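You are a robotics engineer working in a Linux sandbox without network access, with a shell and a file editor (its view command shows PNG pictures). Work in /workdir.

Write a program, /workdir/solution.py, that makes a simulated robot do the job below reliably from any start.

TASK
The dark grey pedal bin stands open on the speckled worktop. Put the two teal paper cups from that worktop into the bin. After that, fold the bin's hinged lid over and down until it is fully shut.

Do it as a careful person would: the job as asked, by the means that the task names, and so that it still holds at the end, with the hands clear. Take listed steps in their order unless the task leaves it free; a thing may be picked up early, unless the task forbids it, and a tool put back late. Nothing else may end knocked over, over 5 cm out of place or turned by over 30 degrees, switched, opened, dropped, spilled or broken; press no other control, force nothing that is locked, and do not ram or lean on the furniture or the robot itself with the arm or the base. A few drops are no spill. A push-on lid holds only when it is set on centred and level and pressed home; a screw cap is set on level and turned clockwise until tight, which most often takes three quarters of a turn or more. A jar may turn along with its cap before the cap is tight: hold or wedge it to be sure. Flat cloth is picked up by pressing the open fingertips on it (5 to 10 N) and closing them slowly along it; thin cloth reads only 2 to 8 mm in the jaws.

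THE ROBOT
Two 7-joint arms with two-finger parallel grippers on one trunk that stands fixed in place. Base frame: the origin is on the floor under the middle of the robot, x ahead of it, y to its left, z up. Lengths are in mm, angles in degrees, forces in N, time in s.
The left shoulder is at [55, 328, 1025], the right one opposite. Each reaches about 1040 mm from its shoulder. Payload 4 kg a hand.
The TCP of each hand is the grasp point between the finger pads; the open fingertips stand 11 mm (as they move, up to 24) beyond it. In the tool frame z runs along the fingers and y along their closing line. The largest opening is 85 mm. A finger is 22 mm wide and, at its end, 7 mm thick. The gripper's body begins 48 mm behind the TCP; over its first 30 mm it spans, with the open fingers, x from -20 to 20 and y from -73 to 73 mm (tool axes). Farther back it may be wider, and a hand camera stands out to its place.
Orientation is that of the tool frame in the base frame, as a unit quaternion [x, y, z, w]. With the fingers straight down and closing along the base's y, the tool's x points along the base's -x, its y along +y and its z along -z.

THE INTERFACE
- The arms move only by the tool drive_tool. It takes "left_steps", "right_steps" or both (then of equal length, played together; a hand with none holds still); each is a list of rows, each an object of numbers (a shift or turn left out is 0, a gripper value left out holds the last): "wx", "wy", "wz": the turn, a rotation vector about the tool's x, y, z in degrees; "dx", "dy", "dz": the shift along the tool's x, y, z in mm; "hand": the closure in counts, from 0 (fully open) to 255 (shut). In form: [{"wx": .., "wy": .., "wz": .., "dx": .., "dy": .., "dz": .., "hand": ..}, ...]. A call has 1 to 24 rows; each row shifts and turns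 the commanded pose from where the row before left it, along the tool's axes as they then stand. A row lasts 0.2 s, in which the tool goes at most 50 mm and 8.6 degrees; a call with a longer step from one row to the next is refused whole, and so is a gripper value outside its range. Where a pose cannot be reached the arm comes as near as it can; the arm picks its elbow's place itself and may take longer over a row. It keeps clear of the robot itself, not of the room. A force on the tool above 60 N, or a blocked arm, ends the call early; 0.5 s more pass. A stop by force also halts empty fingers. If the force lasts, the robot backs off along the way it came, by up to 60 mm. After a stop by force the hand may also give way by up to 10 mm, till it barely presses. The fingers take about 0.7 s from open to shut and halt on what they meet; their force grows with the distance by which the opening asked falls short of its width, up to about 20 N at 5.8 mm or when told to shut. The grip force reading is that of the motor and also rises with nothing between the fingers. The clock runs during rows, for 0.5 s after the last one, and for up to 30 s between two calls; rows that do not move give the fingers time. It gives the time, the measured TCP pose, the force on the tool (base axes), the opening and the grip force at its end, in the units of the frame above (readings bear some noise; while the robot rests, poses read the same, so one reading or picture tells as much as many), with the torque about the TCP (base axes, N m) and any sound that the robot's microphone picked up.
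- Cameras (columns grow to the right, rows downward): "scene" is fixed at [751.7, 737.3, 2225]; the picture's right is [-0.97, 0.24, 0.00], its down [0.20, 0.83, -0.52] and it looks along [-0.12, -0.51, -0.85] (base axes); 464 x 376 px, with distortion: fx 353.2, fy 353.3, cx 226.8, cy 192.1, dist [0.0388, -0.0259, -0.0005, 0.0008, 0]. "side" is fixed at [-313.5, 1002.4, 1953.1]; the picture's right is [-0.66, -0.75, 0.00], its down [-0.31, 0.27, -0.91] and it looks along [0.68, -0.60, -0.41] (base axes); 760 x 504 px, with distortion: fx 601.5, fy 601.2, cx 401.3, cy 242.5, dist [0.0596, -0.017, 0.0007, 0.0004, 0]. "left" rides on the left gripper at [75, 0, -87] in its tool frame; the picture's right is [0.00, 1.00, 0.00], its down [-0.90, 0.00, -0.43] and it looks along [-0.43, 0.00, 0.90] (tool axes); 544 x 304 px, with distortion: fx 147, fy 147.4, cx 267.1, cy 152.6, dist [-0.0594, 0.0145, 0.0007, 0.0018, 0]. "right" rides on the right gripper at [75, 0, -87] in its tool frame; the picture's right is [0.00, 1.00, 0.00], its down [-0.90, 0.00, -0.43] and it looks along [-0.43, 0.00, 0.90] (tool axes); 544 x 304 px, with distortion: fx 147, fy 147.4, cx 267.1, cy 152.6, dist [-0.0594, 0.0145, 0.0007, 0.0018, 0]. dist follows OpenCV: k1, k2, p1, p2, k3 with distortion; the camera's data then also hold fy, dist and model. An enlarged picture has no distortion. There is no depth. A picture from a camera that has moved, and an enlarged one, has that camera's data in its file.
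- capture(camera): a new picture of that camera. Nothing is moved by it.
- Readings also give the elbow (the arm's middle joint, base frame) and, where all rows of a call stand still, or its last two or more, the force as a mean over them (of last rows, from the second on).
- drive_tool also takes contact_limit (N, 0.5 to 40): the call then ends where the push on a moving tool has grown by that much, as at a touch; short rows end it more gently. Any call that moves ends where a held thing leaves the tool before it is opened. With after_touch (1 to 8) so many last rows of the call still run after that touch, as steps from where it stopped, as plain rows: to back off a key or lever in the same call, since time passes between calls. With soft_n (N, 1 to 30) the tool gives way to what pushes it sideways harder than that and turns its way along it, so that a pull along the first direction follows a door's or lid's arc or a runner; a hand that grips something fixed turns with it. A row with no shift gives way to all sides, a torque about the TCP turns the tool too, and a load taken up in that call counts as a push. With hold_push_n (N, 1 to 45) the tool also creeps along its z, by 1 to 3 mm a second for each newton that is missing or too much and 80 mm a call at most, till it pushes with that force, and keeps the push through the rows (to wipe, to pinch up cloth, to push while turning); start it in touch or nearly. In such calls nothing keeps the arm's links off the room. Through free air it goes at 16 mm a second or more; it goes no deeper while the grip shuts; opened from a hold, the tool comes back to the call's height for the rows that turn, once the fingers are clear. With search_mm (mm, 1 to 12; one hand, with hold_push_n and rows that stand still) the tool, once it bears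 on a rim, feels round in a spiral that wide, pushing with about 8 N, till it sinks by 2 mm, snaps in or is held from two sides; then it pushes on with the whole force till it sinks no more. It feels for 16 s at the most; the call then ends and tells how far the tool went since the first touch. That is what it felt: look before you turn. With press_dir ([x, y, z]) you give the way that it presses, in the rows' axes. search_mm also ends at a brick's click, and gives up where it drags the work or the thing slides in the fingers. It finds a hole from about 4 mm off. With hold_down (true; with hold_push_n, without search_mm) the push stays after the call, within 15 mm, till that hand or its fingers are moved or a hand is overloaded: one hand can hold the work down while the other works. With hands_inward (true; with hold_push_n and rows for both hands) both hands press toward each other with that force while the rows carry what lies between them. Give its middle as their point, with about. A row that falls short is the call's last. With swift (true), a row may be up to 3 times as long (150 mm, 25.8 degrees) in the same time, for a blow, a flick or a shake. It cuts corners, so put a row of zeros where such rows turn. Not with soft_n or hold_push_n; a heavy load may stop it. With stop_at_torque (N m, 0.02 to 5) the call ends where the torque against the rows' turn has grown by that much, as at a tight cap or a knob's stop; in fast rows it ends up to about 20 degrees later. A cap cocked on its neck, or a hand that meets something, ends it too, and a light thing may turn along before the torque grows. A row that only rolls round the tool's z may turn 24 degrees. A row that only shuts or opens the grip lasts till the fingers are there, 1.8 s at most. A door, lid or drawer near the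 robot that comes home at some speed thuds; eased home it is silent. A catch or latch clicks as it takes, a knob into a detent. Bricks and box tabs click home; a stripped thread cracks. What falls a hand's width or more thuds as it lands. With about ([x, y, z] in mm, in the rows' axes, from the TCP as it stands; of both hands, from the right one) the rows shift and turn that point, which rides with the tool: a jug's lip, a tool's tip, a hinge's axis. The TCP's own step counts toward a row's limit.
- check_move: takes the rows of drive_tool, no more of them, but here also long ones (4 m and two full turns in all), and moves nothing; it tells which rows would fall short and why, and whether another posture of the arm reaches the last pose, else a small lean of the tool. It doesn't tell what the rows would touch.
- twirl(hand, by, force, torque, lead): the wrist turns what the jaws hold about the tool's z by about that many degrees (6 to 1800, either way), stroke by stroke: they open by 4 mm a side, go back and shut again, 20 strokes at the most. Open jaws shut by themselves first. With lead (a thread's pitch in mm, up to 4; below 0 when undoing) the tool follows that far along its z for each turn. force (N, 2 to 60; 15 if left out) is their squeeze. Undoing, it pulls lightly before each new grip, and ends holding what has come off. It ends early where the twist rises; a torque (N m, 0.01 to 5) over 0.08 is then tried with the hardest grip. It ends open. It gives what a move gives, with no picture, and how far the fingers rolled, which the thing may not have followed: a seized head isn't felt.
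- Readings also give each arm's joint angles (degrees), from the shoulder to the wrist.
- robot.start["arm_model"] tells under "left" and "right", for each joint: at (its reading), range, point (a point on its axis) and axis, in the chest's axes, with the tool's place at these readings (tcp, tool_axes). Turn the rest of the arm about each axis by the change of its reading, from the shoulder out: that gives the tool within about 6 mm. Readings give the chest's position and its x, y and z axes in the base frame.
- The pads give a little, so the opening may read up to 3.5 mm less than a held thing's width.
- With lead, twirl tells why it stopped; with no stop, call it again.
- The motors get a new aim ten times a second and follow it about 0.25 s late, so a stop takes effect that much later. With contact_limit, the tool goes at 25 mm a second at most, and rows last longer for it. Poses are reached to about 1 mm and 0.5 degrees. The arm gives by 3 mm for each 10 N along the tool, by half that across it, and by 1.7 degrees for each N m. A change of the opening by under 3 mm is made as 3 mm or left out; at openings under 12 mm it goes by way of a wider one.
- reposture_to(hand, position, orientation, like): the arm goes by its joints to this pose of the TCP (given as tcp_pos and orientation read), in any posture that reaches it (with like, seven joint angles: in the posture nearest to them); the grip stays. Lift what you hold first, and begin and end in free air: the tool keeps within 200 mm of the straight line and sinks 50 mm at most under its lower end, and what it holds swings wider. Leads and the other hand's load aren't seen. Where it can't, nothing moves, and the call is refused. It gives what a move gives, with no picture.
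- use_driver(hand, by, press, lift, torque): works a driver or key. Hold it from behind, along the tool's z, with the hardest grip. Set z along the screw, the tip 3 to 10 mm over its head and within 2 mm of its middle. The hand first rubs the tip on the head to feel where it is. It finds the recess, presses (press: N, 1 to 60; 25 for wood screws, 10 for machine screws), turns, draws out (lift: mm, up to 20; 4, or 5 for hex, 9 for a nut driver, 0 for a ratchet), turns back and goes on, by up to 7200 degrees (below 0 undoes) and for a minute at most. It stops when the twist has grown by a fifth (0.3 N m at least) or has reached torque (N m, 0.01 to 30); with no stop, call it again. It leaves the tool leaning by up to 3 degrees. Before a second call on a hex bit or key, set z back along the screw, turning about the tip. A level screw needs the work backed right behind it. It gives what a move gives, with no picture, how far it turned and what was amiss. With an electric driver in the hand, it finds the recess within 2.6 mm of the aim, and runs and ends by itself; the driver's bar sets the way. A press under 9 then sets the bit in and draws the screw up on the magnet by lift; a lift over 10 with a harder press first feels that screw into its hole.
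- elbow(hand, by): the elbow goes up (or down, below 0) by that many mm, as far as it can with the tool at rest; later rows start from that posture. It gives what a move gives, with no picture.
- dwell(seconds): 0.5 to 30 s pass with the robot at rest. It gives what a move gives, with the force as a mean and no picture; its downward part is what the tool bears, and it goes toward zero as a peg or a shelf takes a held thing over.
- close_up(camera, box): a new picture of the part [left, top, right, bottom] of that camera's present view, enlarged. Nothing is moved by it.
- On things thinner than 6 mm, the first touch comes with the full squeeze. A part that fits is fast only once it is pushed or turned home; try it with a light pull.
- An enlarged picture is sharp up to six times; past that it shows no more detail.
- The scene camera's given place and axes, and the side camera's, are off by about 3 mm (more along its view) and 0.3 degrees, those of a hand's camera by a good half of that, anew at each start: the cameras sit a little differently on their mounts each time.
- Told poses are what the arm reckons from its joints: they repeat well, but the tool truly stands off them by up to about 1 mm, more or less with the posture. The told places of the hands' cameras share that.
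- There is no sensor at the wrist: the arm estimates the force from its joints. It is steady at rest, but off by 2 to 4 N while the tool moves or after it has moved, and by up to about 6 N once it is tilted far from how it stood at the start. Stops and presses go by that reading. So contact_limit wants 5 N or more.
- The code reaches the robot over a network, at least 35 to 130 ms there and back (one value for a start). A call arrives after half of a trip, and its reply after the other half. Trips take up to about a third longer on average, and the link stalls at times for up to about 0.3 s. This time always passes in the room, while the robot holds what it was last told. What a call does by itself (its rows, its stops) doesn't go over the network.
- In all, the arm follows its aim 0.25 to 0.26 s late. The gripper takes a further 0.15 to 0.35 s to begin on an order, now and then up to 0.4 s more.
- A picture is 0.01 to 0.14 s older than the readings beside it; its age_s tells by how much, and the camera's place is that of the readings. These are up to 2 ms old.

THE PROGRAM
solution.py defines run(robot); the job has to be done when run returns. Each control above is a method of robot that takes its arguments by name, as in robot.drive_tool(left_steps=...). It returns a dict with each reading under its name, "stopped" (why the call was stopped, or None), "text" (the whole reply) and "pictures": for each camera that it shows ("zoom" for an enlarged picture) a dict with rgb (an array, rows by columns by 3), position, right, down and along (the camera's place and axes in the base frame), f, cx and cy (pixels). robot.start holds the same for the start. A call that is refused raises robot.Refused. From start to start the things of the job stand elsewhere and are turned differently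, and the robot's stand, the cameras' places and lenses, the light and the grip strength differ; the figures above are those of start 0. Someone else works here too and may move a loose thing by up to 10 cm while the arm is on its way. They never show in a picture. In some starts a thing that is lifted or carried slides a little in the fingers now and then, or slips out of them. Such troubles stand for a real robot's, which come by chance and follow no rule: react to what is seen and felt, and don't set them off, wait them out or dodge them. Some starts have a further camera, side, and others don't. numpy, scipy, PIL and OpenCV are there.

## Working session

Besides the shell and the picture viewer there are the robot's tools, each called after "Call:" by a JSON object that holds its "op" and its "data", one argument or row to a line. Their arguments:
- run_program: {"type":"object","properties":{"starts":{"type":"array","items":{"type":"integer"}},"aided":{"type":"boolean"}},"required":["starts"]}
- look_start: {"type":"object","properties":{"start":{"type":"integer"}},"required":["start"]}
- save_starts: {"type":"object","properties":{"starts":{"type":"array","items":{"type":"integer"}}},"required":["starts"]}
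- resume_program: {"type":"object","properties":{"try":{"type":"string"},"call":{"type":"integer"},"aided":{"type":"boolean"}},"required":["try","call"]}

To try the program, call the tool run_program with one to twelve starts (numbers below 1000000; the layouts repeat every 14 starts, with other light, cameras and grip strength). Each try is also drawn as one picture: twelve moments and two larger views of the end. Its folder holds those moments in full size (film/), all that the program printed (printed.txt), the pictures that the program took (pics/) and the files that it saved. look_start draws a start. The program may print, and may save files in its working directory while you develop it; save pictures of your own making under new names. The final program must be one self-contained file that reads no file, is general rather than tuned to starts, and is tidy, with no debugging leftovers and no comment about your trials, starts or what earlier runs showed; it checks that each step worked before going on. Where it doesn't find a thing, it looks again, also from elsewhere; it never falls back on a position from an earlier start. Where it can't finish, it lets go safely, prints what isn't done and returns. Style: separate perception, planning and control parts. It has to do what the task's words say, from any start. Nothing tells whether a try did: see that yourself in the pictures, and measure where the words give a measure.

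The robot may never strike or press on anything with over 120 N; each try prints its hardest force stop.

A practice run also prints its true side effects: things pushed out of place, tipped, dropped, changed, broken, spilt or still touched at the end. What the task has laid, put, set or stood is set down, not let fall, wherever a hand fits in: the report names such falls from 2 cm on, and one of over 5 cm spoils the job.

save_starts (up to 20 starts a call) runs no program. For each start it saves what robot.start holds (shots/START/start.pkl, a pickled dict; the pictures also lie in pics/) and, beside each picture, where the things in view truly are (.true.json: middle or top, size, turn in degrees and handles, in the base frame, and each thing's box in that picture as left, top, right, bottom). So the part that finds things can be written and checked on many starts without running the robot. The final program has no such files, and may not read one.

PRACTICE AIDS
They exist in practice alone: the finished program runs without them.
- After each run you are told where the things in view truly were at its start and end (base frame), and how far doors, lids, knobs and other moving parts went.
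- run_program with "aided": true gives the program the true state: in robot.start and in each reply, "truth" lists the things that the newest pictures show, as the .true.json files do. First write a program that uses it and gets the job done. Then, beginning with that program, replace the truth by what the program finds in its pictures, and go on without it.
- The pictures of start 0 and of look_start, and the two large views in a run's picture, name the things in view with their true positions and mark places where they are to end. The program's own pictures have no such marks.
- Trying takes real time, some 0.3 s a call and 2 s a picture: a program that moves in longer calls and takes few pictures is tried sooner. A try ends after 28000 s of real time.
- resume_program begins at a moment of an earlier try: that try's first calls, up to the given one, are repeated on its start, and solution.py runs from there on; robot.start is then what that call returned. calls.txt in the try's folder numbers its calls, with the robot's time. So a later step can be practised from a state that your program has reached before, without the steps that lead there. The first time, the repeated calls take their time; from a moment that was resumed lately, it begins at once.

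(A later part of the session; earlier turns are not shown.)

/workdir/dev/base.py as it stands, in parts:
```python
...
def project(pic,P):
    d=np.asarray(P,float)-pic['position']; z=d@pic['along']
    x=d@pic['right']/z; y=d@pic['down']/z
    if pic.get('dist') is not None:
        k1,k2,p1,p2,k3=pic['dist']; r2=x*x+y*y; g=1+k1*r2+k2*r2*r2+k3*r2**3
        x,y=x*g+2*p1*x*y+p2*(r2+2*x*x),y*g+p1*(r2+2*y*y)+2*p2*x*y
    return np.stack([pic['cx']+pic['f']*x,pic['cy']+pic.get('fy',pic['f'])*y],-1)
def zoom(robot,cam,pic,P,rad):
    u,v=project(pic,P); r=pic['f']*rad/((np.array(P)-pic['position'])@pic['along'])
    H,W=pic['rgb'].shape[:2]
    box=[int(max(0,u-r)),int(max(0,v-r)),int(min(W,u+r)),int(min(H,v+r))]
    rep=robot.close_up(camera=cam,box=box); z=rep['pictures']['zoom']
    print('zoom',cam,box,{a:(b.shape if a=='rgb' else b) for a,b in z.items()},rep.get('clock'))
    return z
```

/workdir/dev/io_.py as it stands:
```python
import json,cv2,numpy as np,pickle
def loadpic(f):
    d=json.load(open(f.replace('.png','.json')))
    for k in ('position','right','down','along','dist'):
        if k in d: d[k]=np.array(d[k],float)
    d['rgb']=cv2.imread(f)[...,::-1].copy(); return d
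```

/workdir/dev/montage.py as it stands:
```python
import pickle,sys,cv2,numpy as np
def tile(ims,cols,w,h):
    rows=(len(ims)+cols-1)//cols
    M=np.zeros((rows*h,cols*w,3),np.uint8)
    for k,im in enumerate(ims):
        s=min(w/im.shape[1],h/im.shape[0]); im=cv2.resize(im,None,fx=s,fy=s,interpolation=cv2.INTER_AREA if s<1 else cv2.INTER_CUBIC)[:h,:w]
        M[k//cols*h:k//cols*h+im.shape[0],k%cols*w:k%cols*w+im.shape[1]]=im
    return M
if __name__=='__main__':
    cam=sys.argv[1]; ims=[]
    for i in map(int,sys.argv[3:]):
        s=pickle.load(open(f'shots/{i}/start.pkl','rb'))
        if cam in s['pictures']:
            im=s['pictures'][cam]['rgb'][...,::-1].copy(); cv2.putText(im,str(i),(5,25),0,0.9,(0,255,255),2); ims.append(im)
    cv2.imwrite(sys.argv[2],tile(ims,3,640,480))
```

View /workdir/dev/m.png

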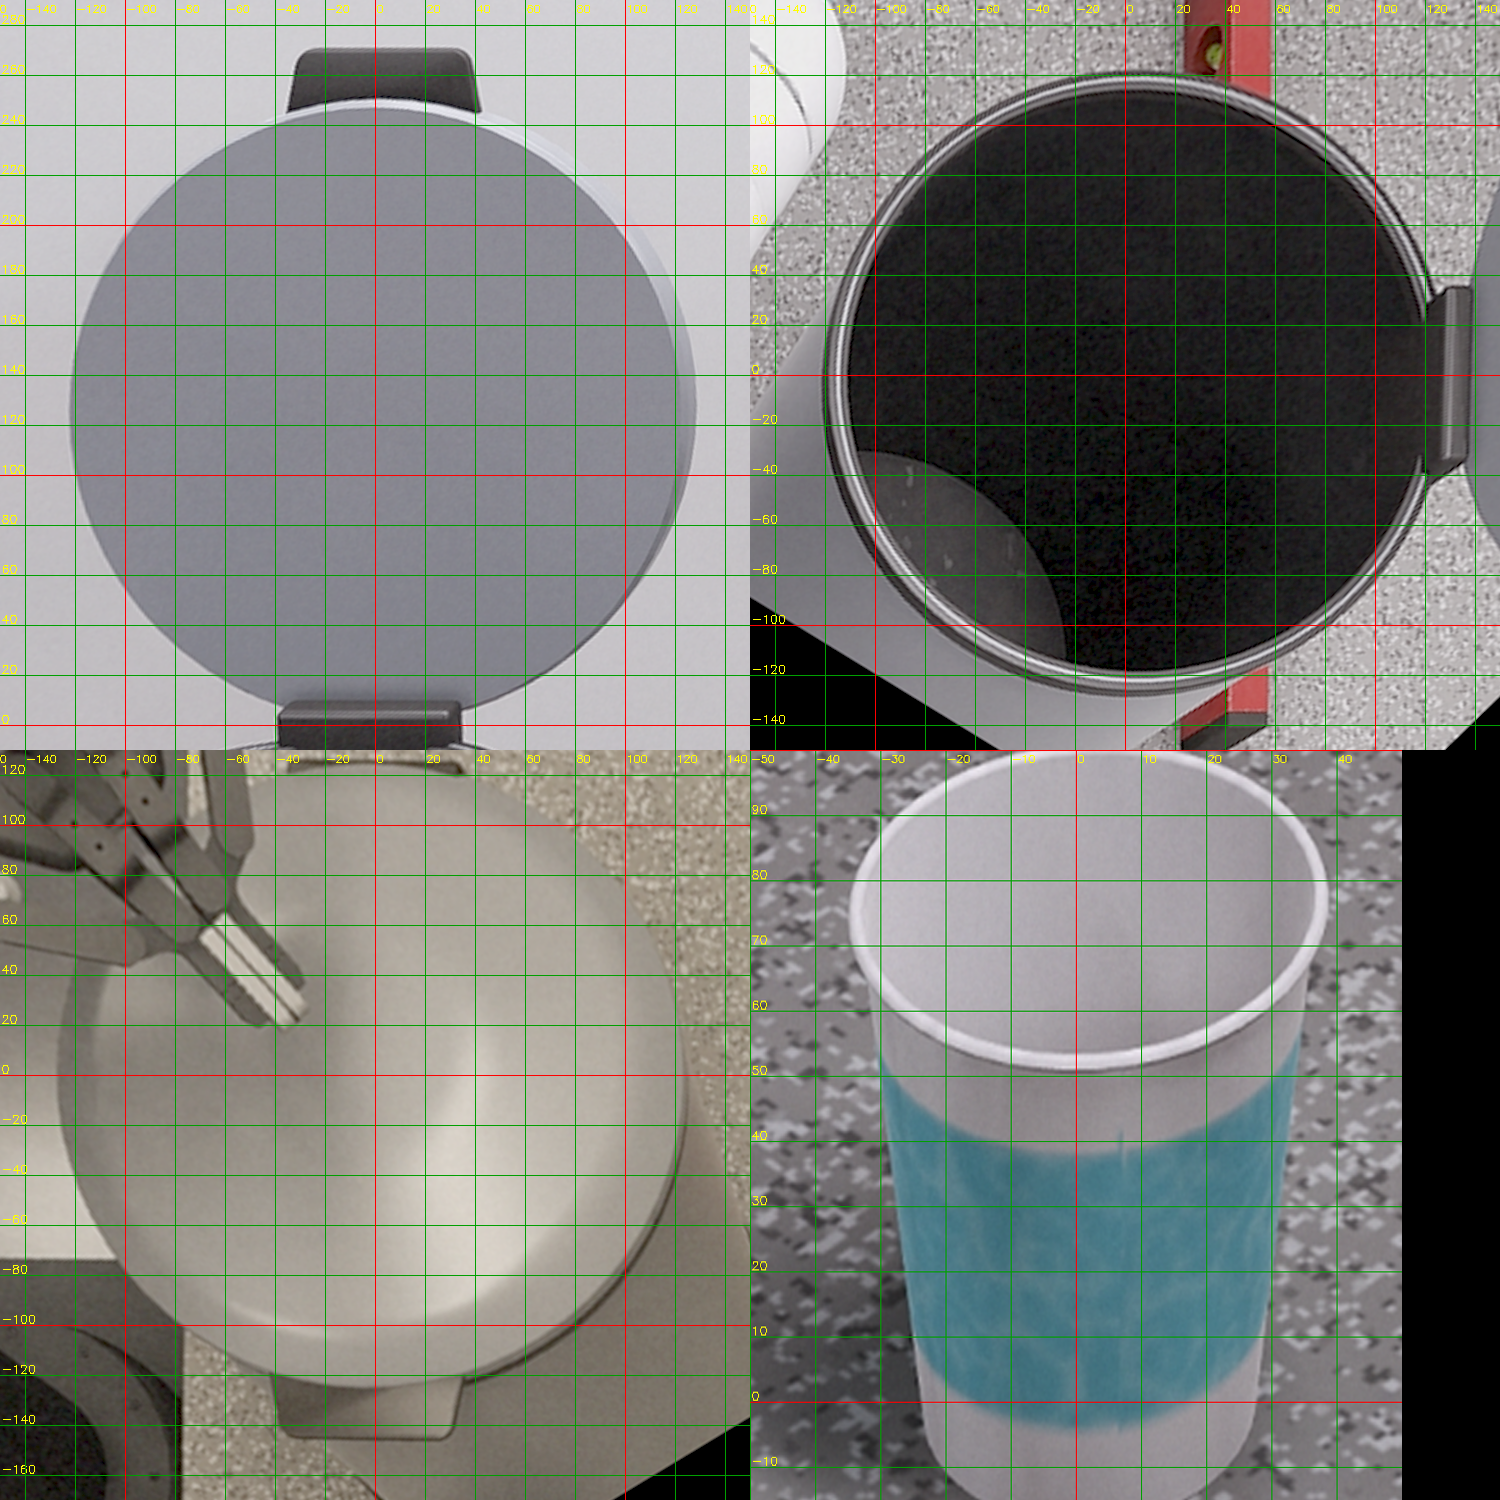

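Call:
{"op": "save_starts", "data": {
  "starts": [20,21,22,23,24,25,26,27,28,29,30,31,32,33,34,35,36,37,38,39]
}}

```text
shots/20: start.pkl, pics/000_scene.true.json, pics/000_right.true.json, pics/000_left.true.json, pics/000_side.true.json
shots/21: start.pkl, pics/000_scene.true.json, pics/000_right.true.json, pics/000_left.true.json, pics/000_side.true.json
shots/22: start.pkl, pics/000_scene.true.json, pics/000_right.true.json, pics/000_left.true.json, pics/000_side.true.json
shots/23: start.pkl, pics/000_scene.true.json, pics/000_right.true.json, pics/000_left.true.json, pics/000_side.true.json
shots/24: start.pkl, pics/000_scene.true.json, pics/000_right.true.json, pics/000_left.true.json, pics/000_side.true.json
shots/25: start.pkl, pics/000_scene.true.json, pics/000_right.true.json, pics/000_left.true.json, pics/000_side.true.json
shots/26: start.pkl, pics/000_scene.true.json, pics/000_right.true.json, pics/000_left.true.json, pics/000_side.true.json
shots/27: start.pkl, pics/000_scene.true.json, pics/000_right.true.json, pics/000_left.true.json, pics/000_side.true.json
shots/28: start.pkl, pics/000_scene.true.json, pics/000_right.true.json, pics/000_left.true.json, pics/000_side.true.json
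shots/29: start.pkl, pics/000_scene.true.json, pics/000_right.true.json, pics/000_left.true.json, pics/000_side.true.json
shots/30: start.pkl, pics/000_scene.true.json, pics/000_right.true.json, pics/000_left.true.json, pics/000_side.true.json
shots/31: start.pkl, pics/000_scene.true.json, pics/000_right.true.json, pics/000_left.true.json, pics/000_side.true.json
shots/32: start.pkl, pics/000_scene.true.json, pics/000_right.true.json, pics/000_left.true.json, pics/000_side.true.json
shots/33: start.pkl, pics/000_scene.true.json, pics/000_right.true.json, pics/000_left.true.json, pics/000_side.true.json
shots/34: start.pkl, pics/000_scene.true.json, pics/000_right.true.json, pics/000_left.true.json, pics/000_side.true.json
shots/35: start.pkl, pics/000_scene.true.json, pics/000_right.true.json, pics/000_left.true.json, pics/000_side.true.json
shots/36: start.pkl, pics/000_scene.true.json, pics/000_right.true.json, pics/000_left.true.json, pics/000_side.true.json
shots/37: start.pkl, pics/000_scene.true.json, pics/000_right.true.json, pics/000_left.true.json, pics/000_side.true.json
shots/38: start.pkl, pics/000_scene.true.json, pics/000_right.true.json, pics/000_left.true.json, pics/000_side.true.json
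shots/39: start.pkl, pics/000_scene.true.json, pics/000_right.true.json, pics/000_left.true.json, pics/000_side.true.json
```

Call:
{"op": "save_starts", "data": {
  "starts": [40,41,42,43,44,45,46,47,48,49,50,51,52,53,54,55,56,57,58,59]
}}

```text
shots/40: start.pkl, pics/000_scene.true.json, pics/000_right.true.json, pics/000_left.true.json, pics/000_side.true.json
shots/41: start.pkl, pics/000_scene.true.json, pics/000_right.true.json, pics/000_left.true.json, pics/000_side.true.json
shots/42: start.pkl, pics/000_scene.true.json, pics/000_right.true.json, pics/000_left.true.json, pics/000_side.true.json
shots/43: start.pkl, pics/000_scene.true.json, pics/000_right.true.json, pics/000_left.true.json, pics/000_side.true.json
shots/44: start.pkl, pics/000_scene.true.json, pics/000_right.true.json, pics/000_left.true.json, pics/000_side.true.json
shots/45: start.pkl, pics/000_scene.true.json, pics/000_right.true.json, pics/000_left.true.json, pics/000_side.true.json
shots/46: start.pkl, pics/000_scene.true.json, pics/000_right.true.json, pics/000_left.true.json, pics/000_side.true.json
shots/47: start.pkl, pics/000_scene.true.json, pics/000_right.true.json, pics/000_left.true.json, pics/000_side.true.json
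shots/48: start.pkl, pics/000_scene.true.json, pics/000_right.true.json, pics/000_left.true.json, pics/000_side.true.json
shots/49: start.pkl, pics/000_scene.true.json, pics/000_right.true.json, pics/000_left.true.json, pics/000_side.true.json
shots/50: start.pkl, pics/000_scene.true.json, pics/000_right.true.json, pics/000_left.true.json, pics/000_side.true.json
shots/51: start.pkl, pics/000_scene.true.json, pics/000_right.true.json, pics/000_left.true.json, pics/000_side.true.json
shots/52: start.pkl, pics/000_scene.true.json, pics/000_right.true.json, pics/000_left.true.json, pics/000_side.true.json
shots/53: start.pkl, pics/000_scene.true.json, pics/000_right.true.json, pics/000_left.true.json, pics/000_side.true.json
shots/54: start.pkl, pics/000_scene.true.json, pics/000_right.true.json, pics/000_left.true.json, pics/000_side.true.json
shots/55: start.pkl, pics/000_scene.true.json, pics/000_right.true.json, pics/000_left.true.json, pics/000_side.true.json
shots/56: start.pkl, pics/000_scene.true.json, pics/000_right.true.json, pics/000_left.true.json, pics/000_side.true.json
shots/57: start.pkl, pics/000_scene.true.json, pics/000_right.true.json, pics/000_left.true.json, pics/000_side.true.json
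shots/58: start.pkl, pics/000_scene.true.json, pics/000_right.true.json, pics/000_left.true.json, pics/000_side.true.json
shots/59: start.pkl, pics/000_scene.true.json, pics/000_right.true.json, pics/000_left.true.json, pics/000_side.true.json
```

```bash
cd /workdir; cat > dev/top.py <<'E'
import sys; sys.path.insert(0,'dev')
from base import *
from grid3 import rect
from montage import tile
import json,glob
o=[]
for i in map(int,sys.argv[1:]):
    s=pickle.load(open(f'shots/{i}/start.pkl','rb'))
    z=s['pictures']['scene']
    a=np.arange(1000,-900,-3.); b=np.arange(1250,300,-3.)
    A,B=np.meshgrid(a,b); P=np.stack([B,A,0*A+910],-1)
    uv=project(z,P).astype(np.float32); im=cv2.remap(z['rgb'][...,::-1].copy(),uv[...,0],uv[...,1],cv2.INTER_CUBIC)
    for t in range(400,1300,100): cv2.line(im,(0,int((1250-t)/3)),(12 if t%500 else 640,int((1250-t)/3)),(0,255,0)); cv2.putText(im,str(t),(14,int((1250-t)/3)+4),0,.35,(0,255,255))
    for t in range(-800,1000,200): cv2.putText(im,str(t),(int((1000-t)/3),12),0,.35,(0,255,255))
    cv2.putText(im,str(i),(590,305),0,0.9,(0,255,255),2)
    o.append(im)
cv2.imwrite('dev/m.png',tile(o,3,634,317))
E
python3 dev/top.py 0 1 2 3 4 5 6 7 8 9 10 11 12 13; python3 -c "
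import pickle
print([i for i in range(60) if 'side' not in pickle.load(open(f'shots/{i}/start.pkl','rb'))['pictures']])"
```

```text
[]
```

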